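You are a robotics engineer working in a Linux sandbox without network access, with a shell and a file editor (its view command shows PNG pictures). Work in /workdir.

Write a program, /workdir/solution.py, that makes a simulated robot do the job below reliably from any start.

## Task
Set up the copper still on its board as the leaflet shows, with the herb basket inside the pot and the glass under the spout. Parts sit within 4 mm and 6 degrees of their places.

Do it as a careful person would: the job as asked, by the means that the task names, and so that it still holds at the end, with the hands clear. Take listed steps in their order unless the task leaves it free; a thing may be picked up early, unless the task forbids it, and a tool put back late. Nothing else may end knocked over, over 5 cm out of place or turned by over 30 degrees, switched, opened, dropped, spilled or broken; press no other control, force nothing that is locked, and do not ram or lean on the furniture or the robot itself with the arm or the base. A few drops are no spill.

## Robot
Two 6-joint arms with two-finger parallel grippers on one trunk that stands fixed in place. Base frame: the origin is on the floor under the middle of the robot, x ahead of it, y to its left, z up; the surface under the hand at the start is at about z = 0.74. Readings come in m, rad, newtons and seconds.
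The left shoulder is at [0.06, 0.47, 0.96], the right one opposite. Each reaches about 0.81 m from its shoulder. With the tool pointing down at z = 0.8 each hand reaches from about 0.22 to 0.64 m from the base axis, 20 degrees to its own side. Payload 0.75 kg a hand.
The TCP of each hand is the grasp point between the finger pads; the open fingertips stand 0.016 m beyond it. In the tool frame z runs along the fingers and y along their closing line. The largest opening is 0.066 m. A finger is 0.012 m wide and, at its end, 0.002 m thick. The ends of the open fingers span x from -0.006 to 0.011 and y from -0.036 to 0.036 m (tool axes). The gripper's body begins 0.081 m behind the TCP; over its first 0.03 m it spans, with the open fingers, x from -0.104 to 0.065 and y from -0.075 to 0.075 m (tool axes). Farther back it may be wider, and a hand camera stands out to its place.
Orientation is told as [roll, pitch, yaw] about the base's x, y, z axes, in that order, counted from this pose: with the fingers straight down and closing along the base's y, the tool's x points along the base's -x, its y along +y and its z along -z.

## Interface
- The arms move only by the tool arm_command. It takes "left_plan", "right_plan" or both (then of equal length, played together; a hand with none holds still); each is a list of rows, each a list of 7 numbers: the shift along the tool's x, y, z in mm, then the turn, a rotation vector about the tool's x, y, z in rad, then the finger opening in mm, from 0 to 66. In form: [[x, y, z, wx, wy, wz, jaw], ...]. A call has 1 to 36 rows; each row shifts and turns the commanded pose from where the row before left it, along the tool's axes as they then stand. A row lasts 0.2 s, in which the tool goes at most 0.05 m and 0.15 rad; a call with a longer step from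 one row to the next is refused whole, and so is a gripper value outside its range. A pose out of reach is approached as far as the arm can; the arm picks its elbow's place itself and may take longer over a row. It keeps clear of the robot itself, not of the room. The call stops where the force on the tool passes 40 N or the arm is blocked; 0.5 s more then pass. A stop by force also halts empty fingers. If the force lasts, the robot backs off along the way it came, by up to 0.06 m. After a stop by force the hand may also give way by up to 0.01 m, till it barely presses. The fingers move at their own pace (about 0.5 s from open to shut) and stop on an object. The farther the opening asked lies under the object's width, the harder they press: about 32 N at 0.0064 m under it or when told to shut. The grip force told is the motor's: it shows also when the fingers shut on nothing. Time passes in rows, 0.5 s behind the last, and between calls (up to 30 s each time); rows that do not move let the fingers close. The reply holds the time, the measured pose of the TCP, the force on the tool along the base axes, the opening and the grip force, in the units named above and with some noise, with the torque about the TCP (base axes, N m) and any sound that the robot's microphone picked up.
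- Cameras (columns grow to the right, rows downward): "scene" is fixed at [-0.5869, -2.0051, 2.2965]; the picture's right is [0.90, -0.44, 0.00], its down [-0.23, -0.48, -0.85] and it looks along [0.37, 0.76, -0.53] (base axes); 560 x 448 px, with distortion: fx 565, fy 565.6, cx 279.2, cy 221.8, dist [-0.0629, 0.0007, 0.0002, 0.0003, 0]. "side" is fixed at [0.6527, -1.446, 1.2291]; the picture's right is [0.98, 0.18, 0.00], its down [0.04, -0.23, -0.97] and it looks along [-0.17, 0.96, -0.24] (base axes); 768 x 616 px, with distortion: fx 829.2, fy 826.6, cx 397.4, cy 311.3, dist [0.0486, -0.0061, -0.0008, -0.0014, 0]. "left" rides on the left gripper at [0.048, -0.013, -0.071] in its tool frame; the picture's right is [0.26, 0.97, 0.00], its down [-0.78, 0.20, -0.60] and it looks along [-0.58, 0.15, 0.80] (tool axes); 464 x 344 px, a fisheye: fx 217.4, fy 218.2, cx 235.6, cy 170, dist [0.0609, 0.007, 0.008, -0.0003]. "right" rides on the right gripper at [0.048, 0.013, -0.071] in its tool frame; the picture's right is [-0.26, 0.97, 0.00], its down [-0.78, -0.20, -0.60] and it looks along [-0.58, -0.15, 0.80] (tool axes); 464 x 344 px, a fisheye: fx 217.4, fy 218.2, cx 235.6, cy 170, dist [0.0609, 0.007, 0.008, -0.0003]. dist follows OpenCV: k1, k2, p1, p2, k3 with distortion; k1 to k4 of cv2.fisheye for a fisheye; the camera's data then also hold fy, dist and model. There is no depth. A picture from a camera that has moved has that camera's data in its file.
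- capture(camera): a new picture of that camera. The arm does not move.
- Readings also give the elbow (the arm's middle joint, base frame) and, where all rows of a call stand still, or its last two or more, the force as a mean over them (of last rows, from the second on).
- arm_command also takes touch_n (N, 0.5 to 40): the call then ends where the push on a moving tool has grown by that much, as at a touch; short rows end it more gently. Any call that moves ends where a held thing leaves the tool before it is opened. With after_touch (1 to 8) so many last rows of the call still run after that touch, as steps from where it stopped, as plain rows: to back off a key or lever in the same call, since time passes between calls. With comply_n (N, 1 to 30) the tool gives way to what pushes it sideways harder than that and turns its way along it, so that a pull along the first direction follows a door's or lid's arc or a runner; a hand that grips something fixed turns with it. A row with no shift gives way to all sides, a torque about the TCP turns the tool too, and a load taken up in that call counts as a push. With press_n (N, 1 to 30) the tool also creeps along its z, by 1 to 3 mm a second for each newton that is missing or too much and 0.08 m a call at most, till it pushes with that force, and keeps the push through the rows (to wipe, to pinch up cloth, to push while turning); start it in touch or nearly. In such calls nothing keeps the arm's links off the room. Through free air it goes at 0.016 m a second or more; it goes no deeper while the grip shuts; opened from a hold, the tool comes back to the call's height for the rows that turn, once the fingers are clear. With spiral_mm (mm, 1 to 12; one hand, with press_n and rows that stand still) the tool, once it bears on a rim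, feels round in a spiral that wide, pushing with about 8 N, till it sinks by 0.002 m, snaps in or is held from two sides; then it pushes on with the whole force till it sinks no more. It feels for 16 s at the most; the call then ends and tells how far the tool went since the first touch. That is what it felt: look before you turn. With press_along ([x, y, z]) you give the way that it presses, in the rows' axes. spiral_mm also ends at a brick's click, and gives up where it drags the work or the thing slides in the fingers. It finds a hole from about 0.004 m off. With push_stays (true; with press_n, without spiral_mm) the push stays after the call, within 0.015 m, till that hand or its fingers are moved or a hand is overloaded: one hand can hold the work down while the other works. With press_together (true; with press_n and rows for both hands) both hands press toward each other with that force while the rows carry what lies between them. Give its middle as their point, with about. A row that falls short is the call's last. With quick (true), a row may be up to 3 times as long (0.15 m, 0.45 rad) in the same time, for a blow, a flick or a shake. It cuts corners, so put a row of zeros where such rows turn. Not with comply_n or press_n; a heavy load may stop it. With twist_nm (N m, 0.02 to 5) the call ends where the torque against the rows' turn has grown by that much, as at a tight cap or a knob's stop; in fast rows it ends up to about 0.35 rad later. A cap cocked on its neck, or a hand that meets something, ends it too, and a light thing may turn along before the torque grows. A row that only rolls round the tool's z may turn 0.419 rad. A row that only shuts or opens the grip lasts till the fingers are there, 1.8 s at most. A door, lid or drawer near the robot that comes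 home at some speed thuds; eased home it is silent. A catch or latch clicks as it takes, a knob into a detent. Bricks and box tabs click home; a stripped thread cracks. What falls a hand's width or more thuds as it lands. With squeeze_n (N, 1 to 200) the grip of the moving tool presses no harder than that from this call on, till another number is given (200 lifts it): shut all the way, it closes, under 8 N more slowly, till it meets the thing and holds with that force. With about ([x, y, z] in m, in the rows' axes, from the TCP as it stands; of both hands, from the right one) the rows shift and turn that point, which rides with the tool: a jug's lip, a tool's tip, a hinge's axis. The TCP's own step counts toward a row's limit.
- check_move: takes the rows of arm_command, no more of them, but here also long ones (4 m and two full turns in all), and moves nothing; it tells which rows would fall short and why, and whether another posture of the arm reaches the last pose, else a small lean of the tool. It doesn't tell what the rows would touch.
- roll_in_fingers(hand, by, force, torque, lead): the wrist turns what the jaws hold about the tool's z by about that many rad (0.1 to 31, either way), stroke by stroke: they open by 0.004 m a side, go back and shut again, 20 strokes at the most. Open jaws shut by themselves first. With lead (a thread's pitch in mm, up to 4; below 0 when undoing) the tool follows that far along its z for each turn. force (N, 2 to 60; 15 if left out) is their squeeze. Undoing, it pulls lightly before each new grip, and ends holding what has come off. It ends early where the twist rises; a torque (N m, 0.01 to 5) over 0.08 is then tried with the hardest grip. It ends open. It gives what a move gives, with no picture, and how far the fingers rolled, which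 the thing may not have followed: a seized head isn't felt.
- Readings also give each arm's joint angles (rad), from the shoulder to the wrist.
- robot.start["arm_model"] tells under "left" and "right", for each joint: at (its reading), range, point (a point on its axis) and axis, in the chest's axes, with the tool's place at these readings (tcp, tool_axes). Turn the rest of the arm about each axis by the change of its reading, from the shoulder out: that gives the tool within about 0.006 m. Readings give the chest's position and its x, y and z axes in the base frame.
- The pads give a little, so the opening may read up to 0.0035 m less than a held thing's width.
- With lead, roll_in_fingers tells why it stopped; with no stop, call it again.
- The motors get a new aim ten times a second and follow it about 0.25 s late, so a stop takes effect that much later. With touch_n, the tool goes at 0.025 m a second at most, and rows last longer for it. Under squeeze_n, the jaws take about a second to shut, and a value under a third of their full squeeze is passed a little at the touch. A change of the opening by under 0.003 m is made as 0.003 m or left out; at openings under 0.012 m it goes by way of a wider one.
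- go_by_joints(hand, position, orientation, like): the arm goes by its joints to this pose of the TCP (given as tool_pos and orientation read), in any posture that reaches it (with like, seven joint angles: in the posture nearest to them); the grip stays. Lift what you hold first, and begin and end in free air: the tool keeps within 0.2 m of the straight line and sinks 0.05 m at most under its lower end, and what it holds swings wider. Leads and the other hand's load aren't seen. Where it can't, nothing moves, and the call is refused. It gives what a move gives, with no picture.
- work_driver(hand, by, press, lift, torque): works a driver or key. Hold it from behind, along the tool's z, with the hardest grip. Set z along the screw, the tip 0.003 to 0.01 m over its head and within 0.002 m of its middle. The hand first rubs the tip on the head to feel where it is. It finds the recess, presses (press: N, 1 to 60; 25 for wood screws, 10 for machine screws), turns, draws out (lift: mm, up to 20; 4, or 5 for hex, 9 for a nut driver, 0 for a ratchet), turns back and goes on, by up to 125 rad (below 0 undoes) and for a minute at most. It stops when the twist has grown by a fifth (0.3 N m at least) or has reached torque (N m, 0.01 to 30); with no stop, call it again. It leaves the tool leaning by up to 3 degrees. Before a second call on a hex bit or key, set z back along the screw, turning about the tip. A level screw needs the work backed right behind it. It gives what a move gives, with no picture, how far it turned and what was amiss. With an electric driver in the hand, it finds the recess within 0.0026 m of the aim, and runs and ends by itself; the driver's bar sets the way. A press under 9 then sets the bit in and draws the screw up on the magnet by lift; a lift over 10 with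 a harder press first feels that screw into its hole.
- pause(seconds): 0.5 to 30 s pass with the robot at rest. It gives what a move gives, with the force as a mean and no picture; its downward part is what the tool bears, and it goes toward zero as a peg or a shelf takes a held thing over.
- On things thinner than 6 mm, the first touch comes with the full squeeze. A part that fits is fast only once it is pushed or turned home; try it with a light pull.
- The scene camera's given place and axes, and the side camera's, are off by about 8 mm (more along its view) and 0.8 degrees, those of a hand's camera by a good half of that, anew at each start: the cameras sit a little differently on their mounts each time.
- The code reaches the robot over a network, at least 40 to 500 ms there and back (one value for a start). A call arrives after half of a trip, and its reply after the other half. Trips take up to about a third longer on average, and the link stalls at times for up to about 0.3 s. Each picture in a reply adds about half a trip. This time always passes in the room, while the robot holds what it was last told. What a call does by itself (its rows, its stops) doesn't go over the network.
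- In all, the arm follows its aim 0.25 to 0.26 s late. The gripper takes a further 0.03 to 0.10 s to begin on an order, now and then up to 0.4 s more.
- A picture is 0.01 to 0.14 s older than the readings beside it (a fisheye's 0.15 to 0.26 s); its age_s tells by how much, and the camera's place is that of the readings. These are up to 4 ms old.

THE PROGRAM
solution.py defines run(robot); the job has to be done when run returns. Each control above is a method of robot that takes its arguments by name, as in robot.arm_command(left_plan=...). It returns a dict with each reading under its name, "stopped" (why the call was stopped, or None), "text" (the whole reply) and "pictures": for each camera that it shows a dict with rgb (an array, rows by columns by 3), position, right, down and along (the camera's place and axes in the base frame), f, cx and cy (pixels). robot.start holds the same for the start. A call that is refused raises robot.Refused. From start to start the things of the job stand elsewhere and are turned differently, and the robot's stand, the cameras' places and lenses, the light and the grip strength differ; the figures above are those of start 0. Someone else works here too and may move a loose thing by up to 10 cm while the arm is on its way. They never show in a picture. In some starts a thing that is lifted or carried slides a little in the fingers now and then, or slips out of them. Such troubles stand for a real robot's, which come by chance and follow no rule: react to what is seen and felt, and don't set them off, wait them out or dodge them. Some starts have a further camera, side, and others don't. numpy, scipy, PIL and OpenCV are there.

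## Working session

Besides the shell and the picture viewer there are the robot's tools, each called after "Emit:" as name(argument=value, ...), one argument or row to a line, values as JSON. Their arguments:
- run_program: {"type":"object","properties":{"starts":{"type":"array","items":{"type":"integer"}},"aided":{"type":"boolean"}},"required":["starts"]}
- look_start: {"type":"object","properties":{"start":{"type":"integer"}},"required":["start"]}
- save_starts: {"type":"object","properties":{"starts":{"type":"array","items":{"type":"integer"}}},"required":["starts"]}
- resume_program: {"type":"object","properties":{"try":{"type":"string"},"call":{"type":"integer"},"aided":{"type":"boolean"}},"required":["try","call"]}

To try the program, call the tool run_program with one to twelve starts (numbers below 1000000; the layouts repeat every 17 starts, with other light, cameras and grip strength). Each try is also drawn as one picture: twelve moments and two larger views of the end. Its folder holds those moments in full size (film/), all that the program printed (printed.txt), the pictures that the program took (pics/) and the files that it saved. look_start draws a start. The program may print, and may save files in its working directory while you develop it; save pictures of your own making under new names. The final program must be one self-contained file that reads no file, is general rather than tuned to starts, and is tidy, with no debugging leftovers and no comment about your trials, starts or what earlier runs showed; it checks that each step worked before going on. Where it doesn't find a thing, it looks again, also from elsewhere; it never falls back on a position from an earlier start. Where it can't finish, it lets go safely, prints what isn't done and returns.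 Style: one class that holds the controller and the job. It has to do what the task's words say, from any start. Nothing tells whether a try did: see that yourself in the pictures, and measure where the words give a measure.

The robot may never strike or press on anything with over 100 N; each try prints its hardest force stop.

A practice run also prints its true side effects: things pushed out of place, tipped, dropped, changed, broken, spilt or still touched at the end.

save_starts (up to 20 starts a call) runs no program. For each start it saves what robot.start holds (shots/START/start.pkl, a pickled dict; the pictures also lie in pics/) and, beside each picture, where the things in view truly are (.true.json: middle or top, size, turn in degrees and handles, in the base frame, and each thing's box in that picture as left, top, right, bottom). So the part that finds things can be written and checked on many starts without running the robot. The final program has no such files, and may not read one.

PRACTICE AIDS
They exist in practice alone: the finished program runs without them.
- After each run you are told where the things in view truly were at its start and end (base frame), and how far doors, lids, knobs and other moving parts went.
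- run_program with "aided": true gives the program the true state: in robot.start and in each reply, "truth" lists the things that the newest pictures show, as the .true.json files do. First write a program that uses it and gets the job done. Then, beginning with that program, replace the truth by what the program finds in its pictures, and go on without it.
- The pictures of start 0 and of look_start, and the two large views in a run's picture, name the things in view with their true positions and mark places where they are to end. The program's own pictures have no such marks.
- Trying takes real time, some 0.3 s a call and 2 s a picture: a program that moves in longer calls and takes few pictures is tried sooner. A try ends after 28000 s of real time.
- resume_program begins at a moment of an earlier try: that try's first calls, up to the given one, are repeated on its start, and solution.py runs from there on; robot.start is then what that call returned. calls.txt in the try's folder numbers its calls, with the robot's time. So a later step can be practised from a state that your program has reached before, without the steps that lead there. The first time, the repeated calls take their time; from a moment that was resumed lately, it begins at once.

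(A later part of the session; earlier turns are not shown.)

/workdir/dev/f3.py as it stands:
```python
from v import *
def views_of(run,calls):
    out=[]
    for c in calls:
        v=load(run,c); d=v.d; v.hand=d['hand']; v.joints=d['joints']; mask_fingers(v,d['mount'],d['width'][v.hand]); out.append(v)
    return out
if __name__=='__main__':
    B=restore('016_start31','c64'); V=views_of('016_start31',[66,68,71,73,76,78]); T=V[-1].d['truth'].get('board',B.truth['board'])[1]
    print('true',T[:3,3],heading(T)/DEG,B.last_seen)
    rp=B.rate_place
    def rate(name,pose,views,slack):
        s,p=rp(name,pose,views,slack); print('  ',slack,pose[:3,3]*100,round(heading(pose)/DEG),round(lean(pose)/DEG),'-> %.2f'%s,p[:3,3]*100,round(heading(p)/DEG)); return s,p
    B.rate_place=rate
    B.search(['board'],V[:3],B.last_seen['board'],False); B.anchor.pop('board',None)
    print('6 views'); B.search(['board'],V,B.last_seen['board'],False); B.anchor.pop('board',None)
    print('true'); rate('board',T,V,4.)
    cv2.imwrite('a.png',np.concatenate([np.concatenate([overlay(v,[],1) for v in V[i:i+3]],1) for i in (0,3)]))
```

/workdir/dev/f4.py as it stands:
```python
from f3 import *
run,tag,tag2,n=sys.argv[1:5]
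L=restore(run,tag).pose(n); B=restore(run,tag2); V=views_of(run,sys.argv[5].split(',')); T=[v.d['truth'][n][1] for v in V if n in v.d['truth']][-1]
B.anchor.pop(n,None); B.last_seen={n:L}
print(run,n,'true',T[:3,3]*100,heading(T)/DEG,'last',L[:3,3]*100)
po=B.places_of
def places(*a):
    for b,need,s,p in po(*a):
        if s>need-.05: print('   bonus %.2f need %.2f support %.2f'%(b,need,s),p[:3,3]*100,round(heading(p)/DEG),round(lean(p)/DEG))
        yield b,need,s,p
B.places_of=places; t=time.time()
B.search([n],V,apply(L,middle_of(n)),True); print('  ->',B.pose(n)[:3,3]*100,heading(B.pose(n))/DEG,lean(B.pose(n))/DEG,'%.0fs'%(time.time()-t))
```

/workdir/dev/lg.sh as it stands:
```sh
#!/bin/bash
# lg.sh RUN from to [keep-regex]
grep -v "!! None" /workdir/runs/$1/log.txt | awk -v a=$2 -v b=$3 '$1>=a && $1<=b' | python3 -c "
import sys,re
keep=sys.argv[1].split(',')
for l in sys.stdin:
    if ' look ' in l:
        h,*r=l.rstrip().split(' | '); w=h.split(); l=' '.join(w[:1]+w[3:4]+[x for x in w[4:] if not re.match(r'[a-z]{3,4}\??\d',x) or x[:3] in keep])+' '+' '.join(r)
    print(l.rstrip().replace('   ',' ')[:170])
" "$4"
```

Emit:
run_program(
  starts=[26,28,30,32,33,20,38,22],
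  aided=true,
)

```text
start 26: the program ran to its end; ended at 985 s after 496 calls; force stops 0; side effects: none; picture: runs/022_start26/film.png
truly, at the start (base frame, m): still board middle [0.559, -0.046, 0.798], turned -113.0 degrees; spirit burner middle [0.368, -0.056, 0.761], turned 48.0 degrees; still trivet middle [0.316, 0.365, 0.773], turned 20.0 degrees; copper still pot middle [0.337, 0.214, 0.792], turned 77.0 degrees; herb basket middle [0.458, 0.394, 0.772], turned -63.0 degrees; onion shaped still head middle [0.576, 0.33, 0.791], turned -19.0 degrees; little green glass middle [0.36, -0.338, 0.767], turned -22.0 degrees; worm cooler middle [0.467, -0.491, 0.788], turned 11.0 degrees; swan neck pipe middle [0.6, -0.36, 0.82], turned -81.0 degrees; dial thermometer middle [0.32, -0.134, 0.761], turned -92.0 degrees; thermometer holder middle [0.465, -0.285, 0.753], turned -90.0 degrees
truly, at the end (base frame, m): still board middle [0.559, -0.046, 0.798], turned -113.0 degrees; spirit burner middle [0.605, 0.019, 0.779], turned 115.0 degrees; still trivet middle [0.605, 0.019, 0.791], turned 128.0 degrees; copper still pot middle [0.604, 0.019, 0.868], turned 148.0 degrees; herb basket middle [0.604, 0.02, 0.914], turned 167.0 degrees; onion shaped still head middle [0.604, 0.02, 0.959], turned -98.0 degrees; little green glass middle [0.477, -0.1, 0.785], turned 135.0 degrees; worm cooler middle [0.528, -0.122, 0.888], turned -112.0 degrees; swan neck pipe middle [0.576, -0.051, 0.988], turned -111.0 degrees; dial thermometer middle [0.602, 0.02, 1.057], turned -32.0 degrees; thermometer holder middle [0.465, -0.285, 0.753], turned -90.0 degrees
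Trouble with the pot: the left arm finds no free way
The still is set up.
home: 9 wall 1059

start 28: the program ran to its end; ended at 959 s after 622 calls; force stops 0; side effects: none; picture: runs/022_start28/film.png
truly, at the start (base frame, m): still board middle [0.426, -0.076, 0.798], turned 2.0 degrees; spirit burner middle [0.36, 0.083, 0.761], turned 1.0 degrees; still trivet middle [0.325, 0.24, 0.773], turned -90.0 degrees; copper still pot middle [0.523, 0.109, 0.792], turned 95.0 degrees; herb basket middle [0.383, 0.411, 0.772], turned 58.0 degrees; onion shaped still head middle [0.611, 0.323, 0.791], turned 167.0 degrees; little green glass middle [0.662, -0.284, 0.767], turned -116.0 degrees; worm cooler middle [0.461, -0.455, 0.788], turned 88.0 degrees; swan neck pipe middle [0.58, -0.35, 0.82], turned -90.0 degrees; dial thermometer middle [0.653, -0.179, 0.761], turned -85.0 degrees
truly, at the end (base frame, m): still board middle [0.426, -0.076, 0.798], turned 2.0 degrees; spirit burner middle [0.347, -0.061, 0.779], turned -45.0 degrees; still trivet middle [0.348, -0.061, 0.791], turned 2.0 degrees; copper still pot middle [0.349, -0.06, 0.868], turned 71.0 degrees; herb basket middle [0.348, -0.061, 0.914], turned -107.0 degrees; onion shaped still head middle [0.348, -0.06, 0.959], turned 91.0 degrees; little green glass middle [0.51, -0.128, 0.785], turned -68.0 degrees; worm cooler middle [0.508, -0.072, 0.888], turned 1.0 degrees; swan neck pipe middle [0.424, -0.057, 0.988], turned 2.0 degrees; dial thermometer middle [0.348, -0.06, 1.057], turned -84.0 degrees; thermometer holder middle [0.465, -0.285, 0.753], turned -90.0 degrees
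The still is set up.
home: 9 wall 1091

start 30: the program ran to its end; ended at 1125 s after 684 calls; force stops 0; side effects: none; picture: runs/022_start30/film.png
truly, at the start (base frame, m): still board middle [0.438, -0.027, 0.798], turned -89.0 degrees; spirit burner middle [0.306, 0.216, 0.761], turned 60.0 degrees; still trivet middle [0.357, 0.347, 0.773], turned -174.0 degrees; copper still pot middle [0.514, 0.26, 0.792], turned -59.0 degrees; herb basket middle [0.64, 0.105, 0.772], turned 2.0 degrees; onion shaped still head middle [0.523, 0.412, 0.791], turned 97.0 degrees; little green glass middle [0.3, -0.078, 0.767], turned 74.0 degrees; worm cooler middle [0.464, -0.497, 0.788], turned -6.0 degrees; swan neck pipe middle [0.665, -0.231, 0.82], turned -84.0 degrees; dial thermometer middle [0.357, -0.221, 0.761], turned -39.0 degrees; thermometer holder middle [0.465, -0.235, 0.753], turned -90.0 degrees; pipe rest middle [0.666, -0.235, 0.791], turned -84.0 degrees
truly, at the end (base frame, m): still board middle [0.438, -0.027, 0.798], turned -89.0 degrees; spirit burner middle [0.455, 0.051, 0.779], turned -148.0 degrees; still trivet middle [0.454, 0.052, 0.791], turned 151.0 degrees; copper still pot middle [0.454, 0.053, 0.868], turned -77.0 degrees; herb basket middle [0.454, 0.053, 0.914], turned 53.0 degrees; onion shaped still head middle [0.455, 0.053, 0.959], turned 92.0 degrees; little green glass middle [0.385, -0.109, 0.785], turned 169.0 degrees; worm cooler middle [0.44, -0.108, 0.888], turned -91.0 degrees; swan neck pipe middle [0.456, -0.024, 0.988], turned -89.0 degrees; dial thermometer middle [0.456, 0.051, 1.057], turned -93.0 degrees; thermometer holder middle [0.465, -0.235, 0.753], turned -90.0 degrees
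Trouble with the glass: the glass is not where it was
The still is set up.
home: 9 wall 1215

start 32: the program ran to its end; ended at 1591 s after 785 calls; force stops 0; side effects: none; picture: runs/022_start32/film.png
truly, at the start (base frame, m): still board middle [0.444, -0.043, 0.798], turned -92.0 degrees; spirit burner middle [0.3, 0.045, 0.761], turned 149.0 degrees; still trivet middle [0.338, 0.31, 0.773], turned 124.0 degrees; copper still pot middle [0.501, 0.234, 0.792], turned -74.0 degrees; herb basket middle [0.504, 0.42, 0.772], turned 70.0 degrees; onion shaped still head middle [0.632, -0.028, 0.791], turned 172.0 degrees; little green glass middle [0.295, -0.236, 0.767], turned -4.0 degrees; worm cooler middle [0.37, -0.447, 0.788], turned 27.0 degrees; swan neck pipe middle [0.673, -0.265, 0.82], turned -86.0 degrees; dial thermometer middle [0.62, -0.112, 0.761], turned 13.0 degrees; thermometer holder middle [0.465, -0.285, 0.753], turned -90.0 degrees
truly, at the end (base frame, m): still board middle [0.444, -0.044, 0.798], turned -92.0 degrees; spirit burner middle [0.463, 0.034, 0.779], turned -135.0 degrees; still trivet middle [0.465, 0.034, 0.791], turned 28.0 degrees; copper still pot middle [0.466, 0.034, 0.868], turned -121.0 degrees; herb basket middle [0.466, 0.034, 0.914], turned 123.0 degrees; onion shaped still head middle [0.465, 0.034, 0.959], turned 134.0 degrees; little green glass middle [0.387, -0.125, 0.785], turned 107.0 degrees; worm cooler middle [0.442, -0.125, 0.888], turned -94.0 degrees; swan neck pipe middle [0.463, -0.043, 0.988], turned -92.0 degrees; dial thermometer middle [0.466, 0.034, 1.057], turned 42.0 degrees; thermometer holder middle [0.465, -0.285, 0.753], turned -90.0 degrees
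The still is set up.
home: 9 wall 1687

start 33: the program ran to its end; ended at 1127 s after 610 calls; force stops 0; side effects: none; picture: runs/022_start33/film.png
truly, at the start (base frame, m): still board middle [0.477, -0.045, 0.798], turned -92.0 degrees; spirit burner middle [0.623, 0.108, 0.761], turned -122.0 degrees; still trivet middle [0.411, 0.397, 0.773], turned -60.0 degrees; copper still pot middle [0.476, 0.195, 0.792], turned -85.0 degrees; herb basket middle [0.32, 0.091, 0.772], turned 75.0 degrees; onion shaped still head middle [0.586, 0.354, 0.791], turned -171.0 degrees; little green glass middle [0.365, -0.316, 0.767], turned -85.0 degrees; worm cooler middle [0.404, -0.452, 0.788], turned -18.0 degrees; swan neck pipe middle [0.594, -0.377, 0.82], turned -101.0 degrees; dial thermometer middle [0.292, -0.27, 0.761], turned 137.0 degrees; thermometer holder middle [0.465, -0.285, 0.753], turned -90.0 degrees; pipe rest middle [0.594, -0.382, 0.791], turned -101.0 degrees
truly, at the end (base frame, m): still board middle [0.478, -0.045, 0.798], turned -92.0 degrees; spirit burner middle [0.498, 0.033, 0.779], turned -114.0 degrees; still trivet middle [0.498, 0.033, 0.791], turned 28.0 degrees; copper still pot middle [0.497, 0.034, 0.868], turned -77.0 degrees; herb basket middle [0.497, 0.033, 0.914], turned 169.0 degrees; onion shaped still head middle [0.497, 0.034, 0.959], turned -166.0 degrees; little green glass middle [0.421, -0.124, 0.785], turned 41.0 degrees; worm cooler middle [0.475, -0.126, 0.888], turned -93.0 degrees; swan neck pipe middle [0.495, -0.042, 0.988], turned -92.0 degrees; dial thermometer middle [0.499, 0.034, 1.057], turned 45.0 degrees; thermometer holder middle [0.465, -0.285, 0.753], turned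 -90.0 degrees
Trouble with the trivet: the pot seems to have moved
The still is set up.
home: 9 wall 1191

start 20: the program ran to its end; ended at 1189 s after 446 calls; force stops 0; side effects: none; picture: runs/022_start20/film.png
truly, at the start (base frame, m): still board middle [0.495, -0.178, 0.798], turned 177.0 degrees; spirit burner middle [0.447, 0.342, 0.761], turned 155.0 degrees; still trivet middle [0.461, 0.216, 0.773], turned -98.0 degrees; copper still pot middle [0.565, 0.023, 0.792], turned -19.0 degrees; herb basket middle [0.305, 0.223, 0.772], turned -101.0 degrees; onion shaped still head middle [0.42, 0.045, 0.791], turned 69.0 degrees; little green glass middle [0.288, 0.03, 0.767], turned 141.0 degrees; worm cooler middle [0.335, -0.469, 0.788], turned -127.0 degrees; swan neck pipe middle [0.539, -0.409, 0.82], turned -93.0 degrees; dial thermometer middle [0.466, -0.448, 0.761], turned -77.0 degrees; thermometer holder middle [0.415, -0.335, 0.753], turned -90.0 degrees; pipe rest middle [0.539, -0.413, 0.791], turned -93.0 degrees
truly, at the end (base frame, m): still board middle [0.495, -0.178, 0.798], turned 177.0 degrees; spirit burner middle [0.572, -0.2, 0.779], turned 47.0 degrees; still trivet middle [0.572, -0.2, 0.791], turned 177.0 degrees; copper still pot middle [0.572, -0.2, 0.868], turned -82.0 degrees; herb basket middle [0.256, 0.089, 0.766], turned -36.0 degrees; onion shaped still head middle [0.42, 0.045, 0.791], turned 69.0 degrees; little green glass middle [0.288, 0.03, 0.767], turned 141.0 degrees; worm cooler middle [0.335, -0.469, 0.788], turned -127.0 degrees; swan neck pipe middle [0.539, -0.409, 0.82], turned -93.0 degrees; dial thermometer middle [0.466, -0.448, 0.761], turned -77.0 degrees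; thermometer holder middle [0.415, -0.335, 0.753], turned -90.0 degrees; pipe rest middle [0.539, -0.413, 0.791], turned -93.0 degrees
Trouble with the trivet: the right arm was stopped: stopped in row 6 (right hand): the held thing left the tool; the commanded pose is now the measured one
Trouble with the trivet: the left arm finds no free way
Trouble with the basket: the left arm was stopped: stopped in row 9 (left hand): the held thing left the tool; the commanded pose is now the measured one
Trouble with the basket: no hand can bring the basket to its place
Trouble with the basket: no hand can bring the basket to its place
Trouble with the basket: the basket is not where it was
Trouble with the basket: no hand can bring the basket to its place
Trouble with the basket: no hand can bring the basket to its place
Trouble with the basket: no hand can bring the basket to its place
Trouble with the basket: no hand can bring the basket to its place
Trouble with the basket: no hand can bring the basket to its place
Trouble with the basket: no hand can bring the basket to its place
Trouble with the basket: no hand can bring the basket to its place
Trouble with the basket: no hand can bring the basket to its place
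Trouble with the basket: no hand can bring the basket to its place
Trouble with the basket: no hand can bring the basket to its place
Trouble with the basket: no hand can bring the basket to its place
Giving up: the basket cannot be brought to its place
Not in place: basket, head, glass, cooler, pipe, thermometer
home: 3 wall 1111

start 38: the program ran to its end; ended at 1228 s after 599 calls; force stops 0; side effects: none; picture: runs/022_start38/film.png
truly, at the start (base frame, m): still board middle [0.506, -0.005, 0.798], turned 164.0 degrees; spirit burner middle [0.582, 0.182, 0.761], turned 67.0 degrees; still trivet middle [0.539, 0.523, 0.773], turned 113.0 degrees; copper still pot middle [0.418, 0.26, 0.792], turned 13.0 degrees; herb basket middle [0.691, 0.379, 0.772], turned 70.0 degrees; onion shaped still head middle [0.584, 0.295, 0.791], turned -76.0 degrees; little green glass middle [0.29, -0.106, 0.767], turned -141.0 degrees; worm cooler middle [0.466, -0.344, 0.788], turned -91.0 degrees; swan neck pipe middle [0.621, -0.288, 0.82], turned -89.0 degrees; dial thermometer middle [0.499, -0.251, 0.761], turned 179.0 degrees; thermometer holder middle [0.465, -0.185, 0.753], turned -90.0 degrees; pipe rest middle [0.621, -0.292, 0.791], turned -89.0 degrees
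truly, at the end (base frame, m): still board middle [0.506, -0.005, 0.798], turned 164.0 degrees; spirit burner middle [0.576, -0.043, 0.779], turned -25.0 degrees; still trivet middle [0.576, -0.044, 0.791], turned 45.0 degrees; copper still pot middle [0.577, -0.043, 0.868], turned -63.0 degrees; herb basket middle [0.577, -0.044, 0.914], turned 77.0 degrees; onion shaped still head middle [0.577, -0.043, 0.959], turned -81.0 degrees; little green glass middle [0.442, 0.069, 0.785], turned -115.0 degrees; worm cooler middle [0.427, 0.018, 0.888], turned 165.0 degrees; swan neck pipe middle [0.504, -0.023, 0.988], turned 165.0 degrees; dial thermometer middle [0.578, -0.044, 1.057], turned 124.0 degrees
The still is set up.
home: 9 wall 1293

start 22: the program ran to its end; ended at 1306 s after 742 calls; force stops 0; side effects: none; picture: runs/022_start22/film.png
truly, at the start (base frame, m): still board middle [0.546, 0.04, 0.798], turned 176.0 degrees; spirit burner middle [0.332, 0.143, 0.761], turned -32.0 degrees; still trivet middle [0.307, 0.375, 0.773], turned 33.0 degrees; copper still pot middle [0.545, 0.291, 0.792], turned -71.0 degrees; herb basket middle [0.699, 0.274, 0.772], turned -147.0 degrees; onion shaped still head middle [0.647, 0.506, 0.791], turned 121.0 degrees; little green glass middle [0.349, -0.112, 0.767], turned -49.0 degrees; worm cooler middle [0.402, -0.396, 0.788], turned -2.0 degrees; swan neck pipe middle [0.595, -0.296, 0.82], turned -66.0 degrees; dial thermometer middle [0.482, -0.321, 0.761], turned 4.0 degrees; thermometer holder middle [0.465, -0.185, 0.753], turned -90.0 degrees; pipe rest middle [0.597, -0.299, 0.791], turned -66.0 degrees
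truly, at the end (base frame, m): still board middle [0.546, 0.04, 0.798], turned 176.0 degrees; spirit burner middle [0.623, 0.016, 0.779], turned 19.0 degrees; still trivet middle [0.624, 0.015, 0.791], turned 176.0 degrees; copper still pot middle [0.625, 0.015, 0.868], turned -52.0 degrees; herb basket middle [0.626, 0.015, 0.914], turned -163.0 degrees; onion shaped still head middle [0.625, 0.014, 0.959], turned 132.0 degrees; little green glass middle [0.469, 0.101, 0.785], turned -46.0 degrees; worm cooler middle [0.465, 0.046, 0.888], turned 175.0 degrees; swan neck pipe middle [0.548, 0.021, 0.988], turned 175.0 degrees; dial thermometer middle [0.623, 0.014, 1.057], turned 14.0 degrees
Trouble with the head: the head does not go into its seat
Trouble with the pipe: the right arm was stopped: stopped in row 5 (right hand): the held thing left the tool; the commanded pose is now the measured one
The still is set up.
home: 9 wall 1428
```

```bash
cd /workdir; python dev/sum.py 022 8 | cut -c1-260
```

```text
## 022_start20
  46 burn 138s low1 slide0 sup72/82 (0.5 -0.2 -0.1) 46:l15; 59:SET_; 68:r15
  107 triv 278s low1 slide0 sup80/84 (0.2 -0.5 -0.5) yaw -0.1 107:l0; 119:SET_; 131:r30; 146:!the held thing left the tool; the co; 147:right arm was stopped: stopped in ; 152:FIND; 158:l27; 173:SET_
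  230 pot 67s low1 slide0 sup74/84 (0.4 0.7 0.6) 230:r75
  266 bask 600s low0 slide0 sup43/88  266:l0; 279:SET_; 280:!the held thing left the tool; the co; 281:left arm was stopped: stopped in r; 286:FIND; 293:no hand can bring basket to its pl; 297:FIND; 304:no hand can bring basket to its pl
   446 1189 END wall 1111 mem 426
## 022_start22
  46 burn 102s low1 slide4 sup38/84 (0.1 0.4 -0.6) 46:l60
  105 triv 75s low1 slide0 sup69/79 (0.4 -0.3 -0.5) yaw -0.3 105:l45
  147 pot 88s low1 slide0 sup70/79 (1.1 0.0 0.9) 147:l83
  207 bask 132s low2 slide1 sup53/73 (0.6 1.0 0.5) 207:l75
  312 head 163s low4 slide0 sup30/83 (-1.3 -0.6 0.1) 312:l82; 385:head does not go into its seat
  417 glas 75s low1 slide1 sup42/86 (0.2 0.4 -0.4) 417:l37
  455 cool 118s low1 slide0 sup70/75 (-0.1 0.1 0.8) yaw -0.4 455:r45
  529 pipe 273s low1 slide31 sup58/79 (0.1 -0.6 -0.4) yaw -0.1 529:r15; 545:!the held thing left the tool; the co; 546:right arm was stopped: stopped in ; 551:FIND; 557:r15; 570:MOVED rest (-2.0 0.0 0.0); 574:l82
  660 ther 122s low1 slide1 sup59/88 (-0.4 -0.6 0.5) 660:r8; 675:l48
  726 revi 56s low0 slide0 sup0/0  
   742 1306 END wall 1428 mem 422
## 022_start26
  46 burn 87s low1 slide1 sup77/81 (-0.5 -0.1 -0.7) 46:l60
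  88 triv 75s low1 slide0 sup70/83 (-1.0 0.3 -0.3) yaw 0.3 88:l45; 92:MOVED head (62.0 -29.0 0.0)
  127 pot 108s low1 slide0 sup42/81 (-0.9 0.8 0.3) 133:FIND; 140:l83; 152:left arm finds no free way
  175 bask 81s low1 slide2 sup49/75 (0.5 0.6 0.4) 175:l68
  219 head 89s low1 slide1 sup76/85 (-0.5 -0.6 -0.1) 219:l75
  274 glas 82s low1 slide1 sup78/88 (0.9 0.8 -0.0) 274:r15
  319 cool 128s low1 slide0 sup75/82 (-0.2 -0.7 0.7) yaw 0.5 332:r30
  380 pipe 106s low1 slide1 sup82/86 (-1.4 0.5 -0.6) yaw 0.3 380:r90; 395:MOVED rest (1.0 -2.0 0.0)
  431 ther 83s low1 slide0 sup70/89 (-0.0 0.1 0.7) 431:l67
  483 revi 43s low0 slide0 sup0/0  
   496 985 END wall 1059 mem 434
## 022_start28
  46 burn 75s low1 slide1 sup54/79 (-0.1 -0.8 -0.1) 46:l22
  85 triv 62s low1 slide1 sup76/83 (0.7 -0.0 -0.5) yaw 0.4 85:l15
  128 pot 93s low1 slide0 sup61/73 (0.2 0.8 0.2) 128:l30
  198 bask 103s low2 slide1 sup52/80 (-0.4 -1.3 0.1) 198:l37
  277 head 65s low1 slide1 sup62/73 (-0.9 0.5 -0.2) 277:l37
  319 glas 91s low1 slide0 sup79/86 (-0.6 0.6 -1.1) 319:r15
  375 cool 152s low2 slide0 sup65/82 (0.0 0.6 0.7) yaw 0.1 380:r38
  481 pipe 101s low1 slide0 sup77/82 (0.0 0.4 -0.0) yaw -0.2 481:r30
  561 ther 74s low1 slide0 sup61/85 (-0.8 -0.1 0.3) 561:r38
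  609 revi 45s low0 slide0 sup0/0  
   622 959 END wall 1091 mem 431
## 022_start30
  46 burn 102s low1 slide2 sup51/76 (0.6 -1.3 0.0) 46:l15
  111 triv 66s low1 slide1 sup62/81 (-0.0 0.8 -0.3) yaw 0.1 111:l7
  147 pot 62s low1 slide0 sup67/71 (-0.7 0.7 0.3) 147:l22
  187 bask 75s low1 slide1 sup66/75 (0.5 -0.7 0.3) 187:l68
  236 head 90s low1 slide1 sup65/76 (-0.6 1.0 0.2) 236:l30
  296 glas 244s low4 slide1 sup47/77 (1.0 -0.5 -0.2) 296:r8; 372:r15; 377:glass is not where it was; 380:FIND; 387:r13
  428 cool 131s low1 slide0 sup76/82 (-0.4 -0.3 0.0) yaw -2.9 434:r15
  512 pipe 95s low1 slide1 sup79/83 (1.2 -0.1 -0.1) yaw -0.4 512:r45
  587 ther 116s low1 slide1 sup69/90 (0.5 -0.6 0.6) 587:r60
  671 revi 43s low0 slide0 sup0/0  
   684 1125 END wall 1215 mem 426
## 022_start32
  46 burn 102s low1 slide0 sup68/83 (-0.7 -0.5 -0.3) 46:l23
  92 triv 135s low1 slide0 sup76/83 (0.5 -0.1 -0.5) yaw 0.0 92:l15
  165 pot 112s low2 slide0 sup68/76 (0.3 0.6 0.1) 165:l30
  221 bask 97s low1 slide0 sup52/79 (1.5 -0.9 -0.3) 221:l38
  271 head 159s low3 slide1 sup50/81 (-0.4 0.4 -0.3) 271:r60; 303:MOVED basket (-2.0 0.0 0.0); 304:MOVED basket (2.0 0.0 0.0)
  346 glas 96s low1 slide0 sup75/86 (0.4 -1.9 0.2) 346:r15
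  392 cool 113s low1 slide0 sup69/86 (0.1 -1.1 -0.6) yaw -2.0 396:r15
  443 pipe 126s low1 slide1 sup80/89 (-0.2 0.6 -0.0) yaw 0.3 443:r45
  508 ther 481s low5 slide1 sup32/82 (0.9 0.2 0.5) 508:r68; 564:l49; 610:l53; 656:l55; 712:l51; 728:MOVED pipe (0.0 -2.0 0.0)
  772 revi 48s low0 slide0 sup0/0  
   785 1591 END wall 1687 mem 430
## 022_start33
  46 burn 101s low1 slide0 sup71/82 (0.5 -0.1 -0.2) 46:l30
  104 triv 171s low1 slide1 sup73/82 (0.1 1.1 -0.5) yaw -0.1 104:l15; 107:MOVED pot (77.0 41.0 0.0); 122:pot seems to have moved; 129:FIND
  190 pot 69s low1 slide0 sup69/78 (-0.4 0.5 0.4) 190:l38
  228 bask 136s low2 slide1 sup54/78 (-0.0 -0.9 0.3) 228:l37
  319 head 114s low1 slide1 sup69/75 (-0.7 0.4 -0.6) 319:l37
  392 glas 68s low1 slide0 sup71/89 (0.6 0.4 -0.2) 392:r15
  427 cool 151s low1 slide0 sup73/82 (-0.1 0.6 0.5) yaw -1.1 439:r22
  503 pipe 82s low1 slide2 sup78/92 (-0.5 0.1 -0.5) yaw -0.0 503:r82; 518:MOVED rest (0.0 -2.0 0.0)
  550 ther 86s low1 slide1 sup76/90 (1.6 0.6 0.7) 550:r60
  596 revi 45s low0 slide0 sup0/0  
   610 1127 END wall 1191 mem 427
## 022_start38
  46 burn 177s low3 slide1 sup68/78 (-0.7 0.4 -0.3) 46:l60
  141 triv 138s low1 slide1 sup57/83 (-0.7 -0.5 -0.5) yaw -0.2 141:l0; 155:SET_; 168:r38
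  207 pot 119s low1 slide2 sup67/79 (1.2 0.2 0.2) 207:l15; 219:SET_; 231:r52
  272 bask 96s low1 slide0 sup65/71 (-0.0 -1.5 0.4) 272:l75
  326 head 88s low1 slide0 sup71/79 (0.5 0.1 -0.3) 326:l82
  371 glas 71s low1 slide1 sup77/83 (-0.4 -0.9 -0.1) 371:l37
  405 cool 81s low1 slide0 sup62/84 (-0.1 0.5 0.4) yaw -0.7 405:r30
  447 pipe 181s low1 slide34 sup79/87 (-0.3 0.5 -0.4) yaw 0.2 447:r23; 469:l90
  524 ther 111s low1 slide1 sup56/88 (1.2 -0.6 0.6) 524:r60
  585 revi 54s low0 slide0 sup0/0  
   599 1227 END wall 1293 mem 426
```

```bash
cd /workdir/dev; export OMP_NUM_THREADS=1 OPENBLAS_NUM_THREADS=1; ./lg.sh 022_start20 274 330 bas | grep -v "FAIL in\|jaw\|RECOV" | cut -c1-170 | head -50; python v.py 022_start20 288 290 292 299
```

```text
276 l bask86 lean 0.0 true z740 tilt 0 d(1.1 8.5 0.1)
279 l bask88 grip (0.1 -0.1 56.9) w12.8 lean 0.7 true z757 tilt 0 d(1.5 7.8 0.1)
279 t618 SET_DOWN left basket
280 t623  !! stopped in row 9 (left hand): the held thing left the tool; the commanded pose is now the measured one ['stopped in row 9 (left hand): the held thing left th
282 t625 LOSE basket
286 t636 FIND_AGAIN basket
288 l
288 t640 watch az -52 dip 61 d 0.25
290 l
290 t646 watch az -144 dip 46 d 0.25
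292 t659  drive l 1 err (-0.3 -2.5 7.5) 1.1deg F(-2.3 5.8 0.1)
293 l
293 t659 watch az 68 dip 61 d 0.26
293 t659 LOSE basket
297 t674 FIND_AGAIN basket
299 l
299 t679 watch az -52 dip 61 d 0.25
301 l
301 t685 watch az -144 dip 46 d 0.25
303 t697  drive l 1 err (0.0 -2.4 4.8) 0.9deg F(0.1 -1.0 -1.4)
304 l
304 t697 watch az 68 dip 61 d 0.26
304 t697 LOSE basket
308 t712 FIND_AGAIN basket
310 l
310 t717 watch az -52 dip 61 d 0.25
312 l
312 t724 watch az -144 dip 46 d 0.25
314 t736  drive l 1 err (0.3 -2.2 6.1) 1.0deg F(3.0 -7.4 2.1)
315 l
315 t736 watch az 68 dip 61 d 0.26
315 t736 PICK right basket tilt 45 at (0.0 0.0 57.0) from (27.3 10.4 74.0) q (1.0 0.9 1.1 0.9 1.0 -1.7)
318 r bask?43 lean 0.0 true z734 tilt 84 d(16.6 15.4 6.0)
319 r bask?48 lean 0.0 true z734 tilt 84 d(16.6 15.4 6.0)
323 t767 LOSE basket
323 t767 FIND_AGAIN basket
325 l
325 t771 watch az -52 dip 61 d 0.25
327 l
327 t777 watch az -144 dip 46 d 0.25
330 l
330 t790 watch az 68 dip 61 d 0.25
330 t790 LOSE basketTraceback (most recent call last):
  File "/workdir/dev/v.py", line 22, in <module>
    a=a.split(':'); v=load(run,a[0].rstrip('n')); dots=not a[0].endswith('n')
                      ~~~~^^^^^^^^^^^^^^^^^^^^^^
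  File "/workdir/dev/v.py", line 4, in load
    d=pickle.load(open(f'/workdir/runs/{run}/v/{c}.pkl','rb')); L=d['lens']; L['rgb']=cv2.imdecode(L['rgb'],1)
                  ~~~~^^^^^^^^^^^^^^^^^^^^^^^^^^^^^^^^^^^^^^^
FileNotFoundError: [Errno 2] No such file or directory: '/workdir/runs/022_start20/v/292.pkl'
```

View /workdir/dev/a.png

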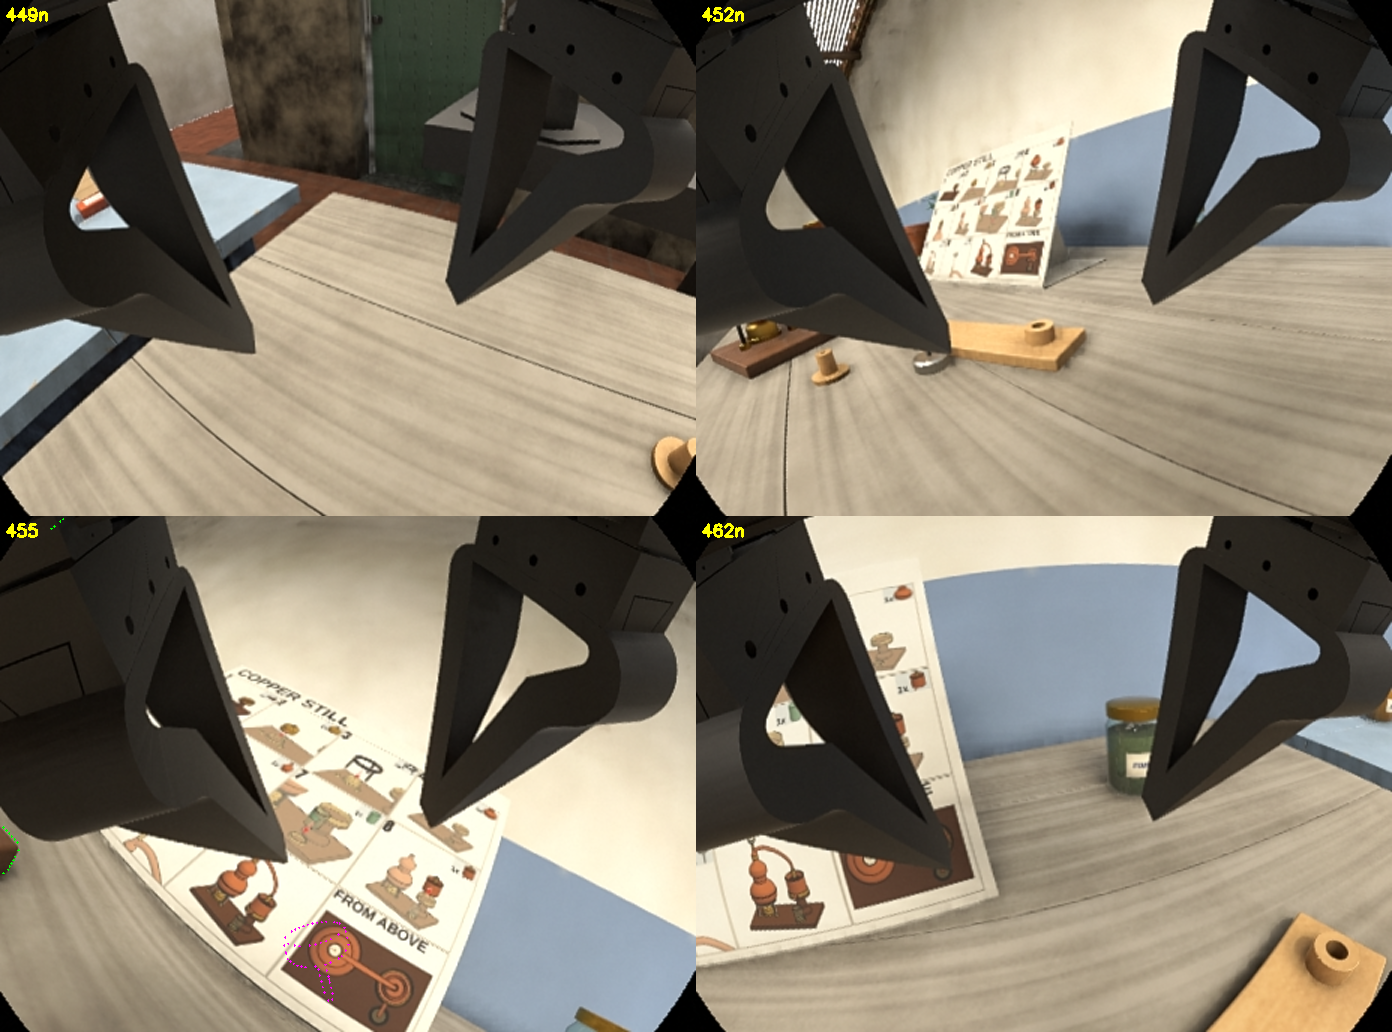

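```bash
cd /workdir/dev; export OMP_NUM_THREADS=1 OPENBLAS_NUM_THREADS=1; python v.py 022_start20 288 290 293 318; python f4.py 022_start20 c266 c286 basket 288,290,293
```

```text
022_start20 basket true [25.6  8.9 73.4] -36.0 last [30.6  23.15 74.01]
   bonus 0.06 need 0.48 support 0.45 [26.71 10.74 74.  ] 0 0
   bonus -0.04 need 0.56 support 0.75 [27.68 12.18 76.29] 142 84
   bonus -0.04 need 0.56 support 0.78 [27.69 12.17 76.2 ] 141 83
   bonus -0.04 need 0.56 support 0.60 [27.74 11.77 77.04] 126 114
   bonus -0.04 need 0.56 support 0.54 [27.82 10.74 73.91] 47 23
   bonus -0.04 need 0.56 support 0.51 [27.92 10.92 73.92] 118 27
   bonus -0.04 need 0.56 support 0.53 [26.88 10.07 73.56] 13 14
   bonus -0.04 need 0.56 support 0.61 [27.88 11.73 77.26] 129 125
   bonus -0.04 need 0.56 support 0.52 [26.91 10.28 73.36] -34 10
   bonus -0.05 need 0.56 support 0.52 [27.44 10.63 73.72] 159 15
   bonus -0.05 need 0.56 support 0.54 [27.8  10.86 73.9 ] -148 24
  -> [27.69 12.17 76.2 ] 141.31755255697513 83.20997670537932 4s
```

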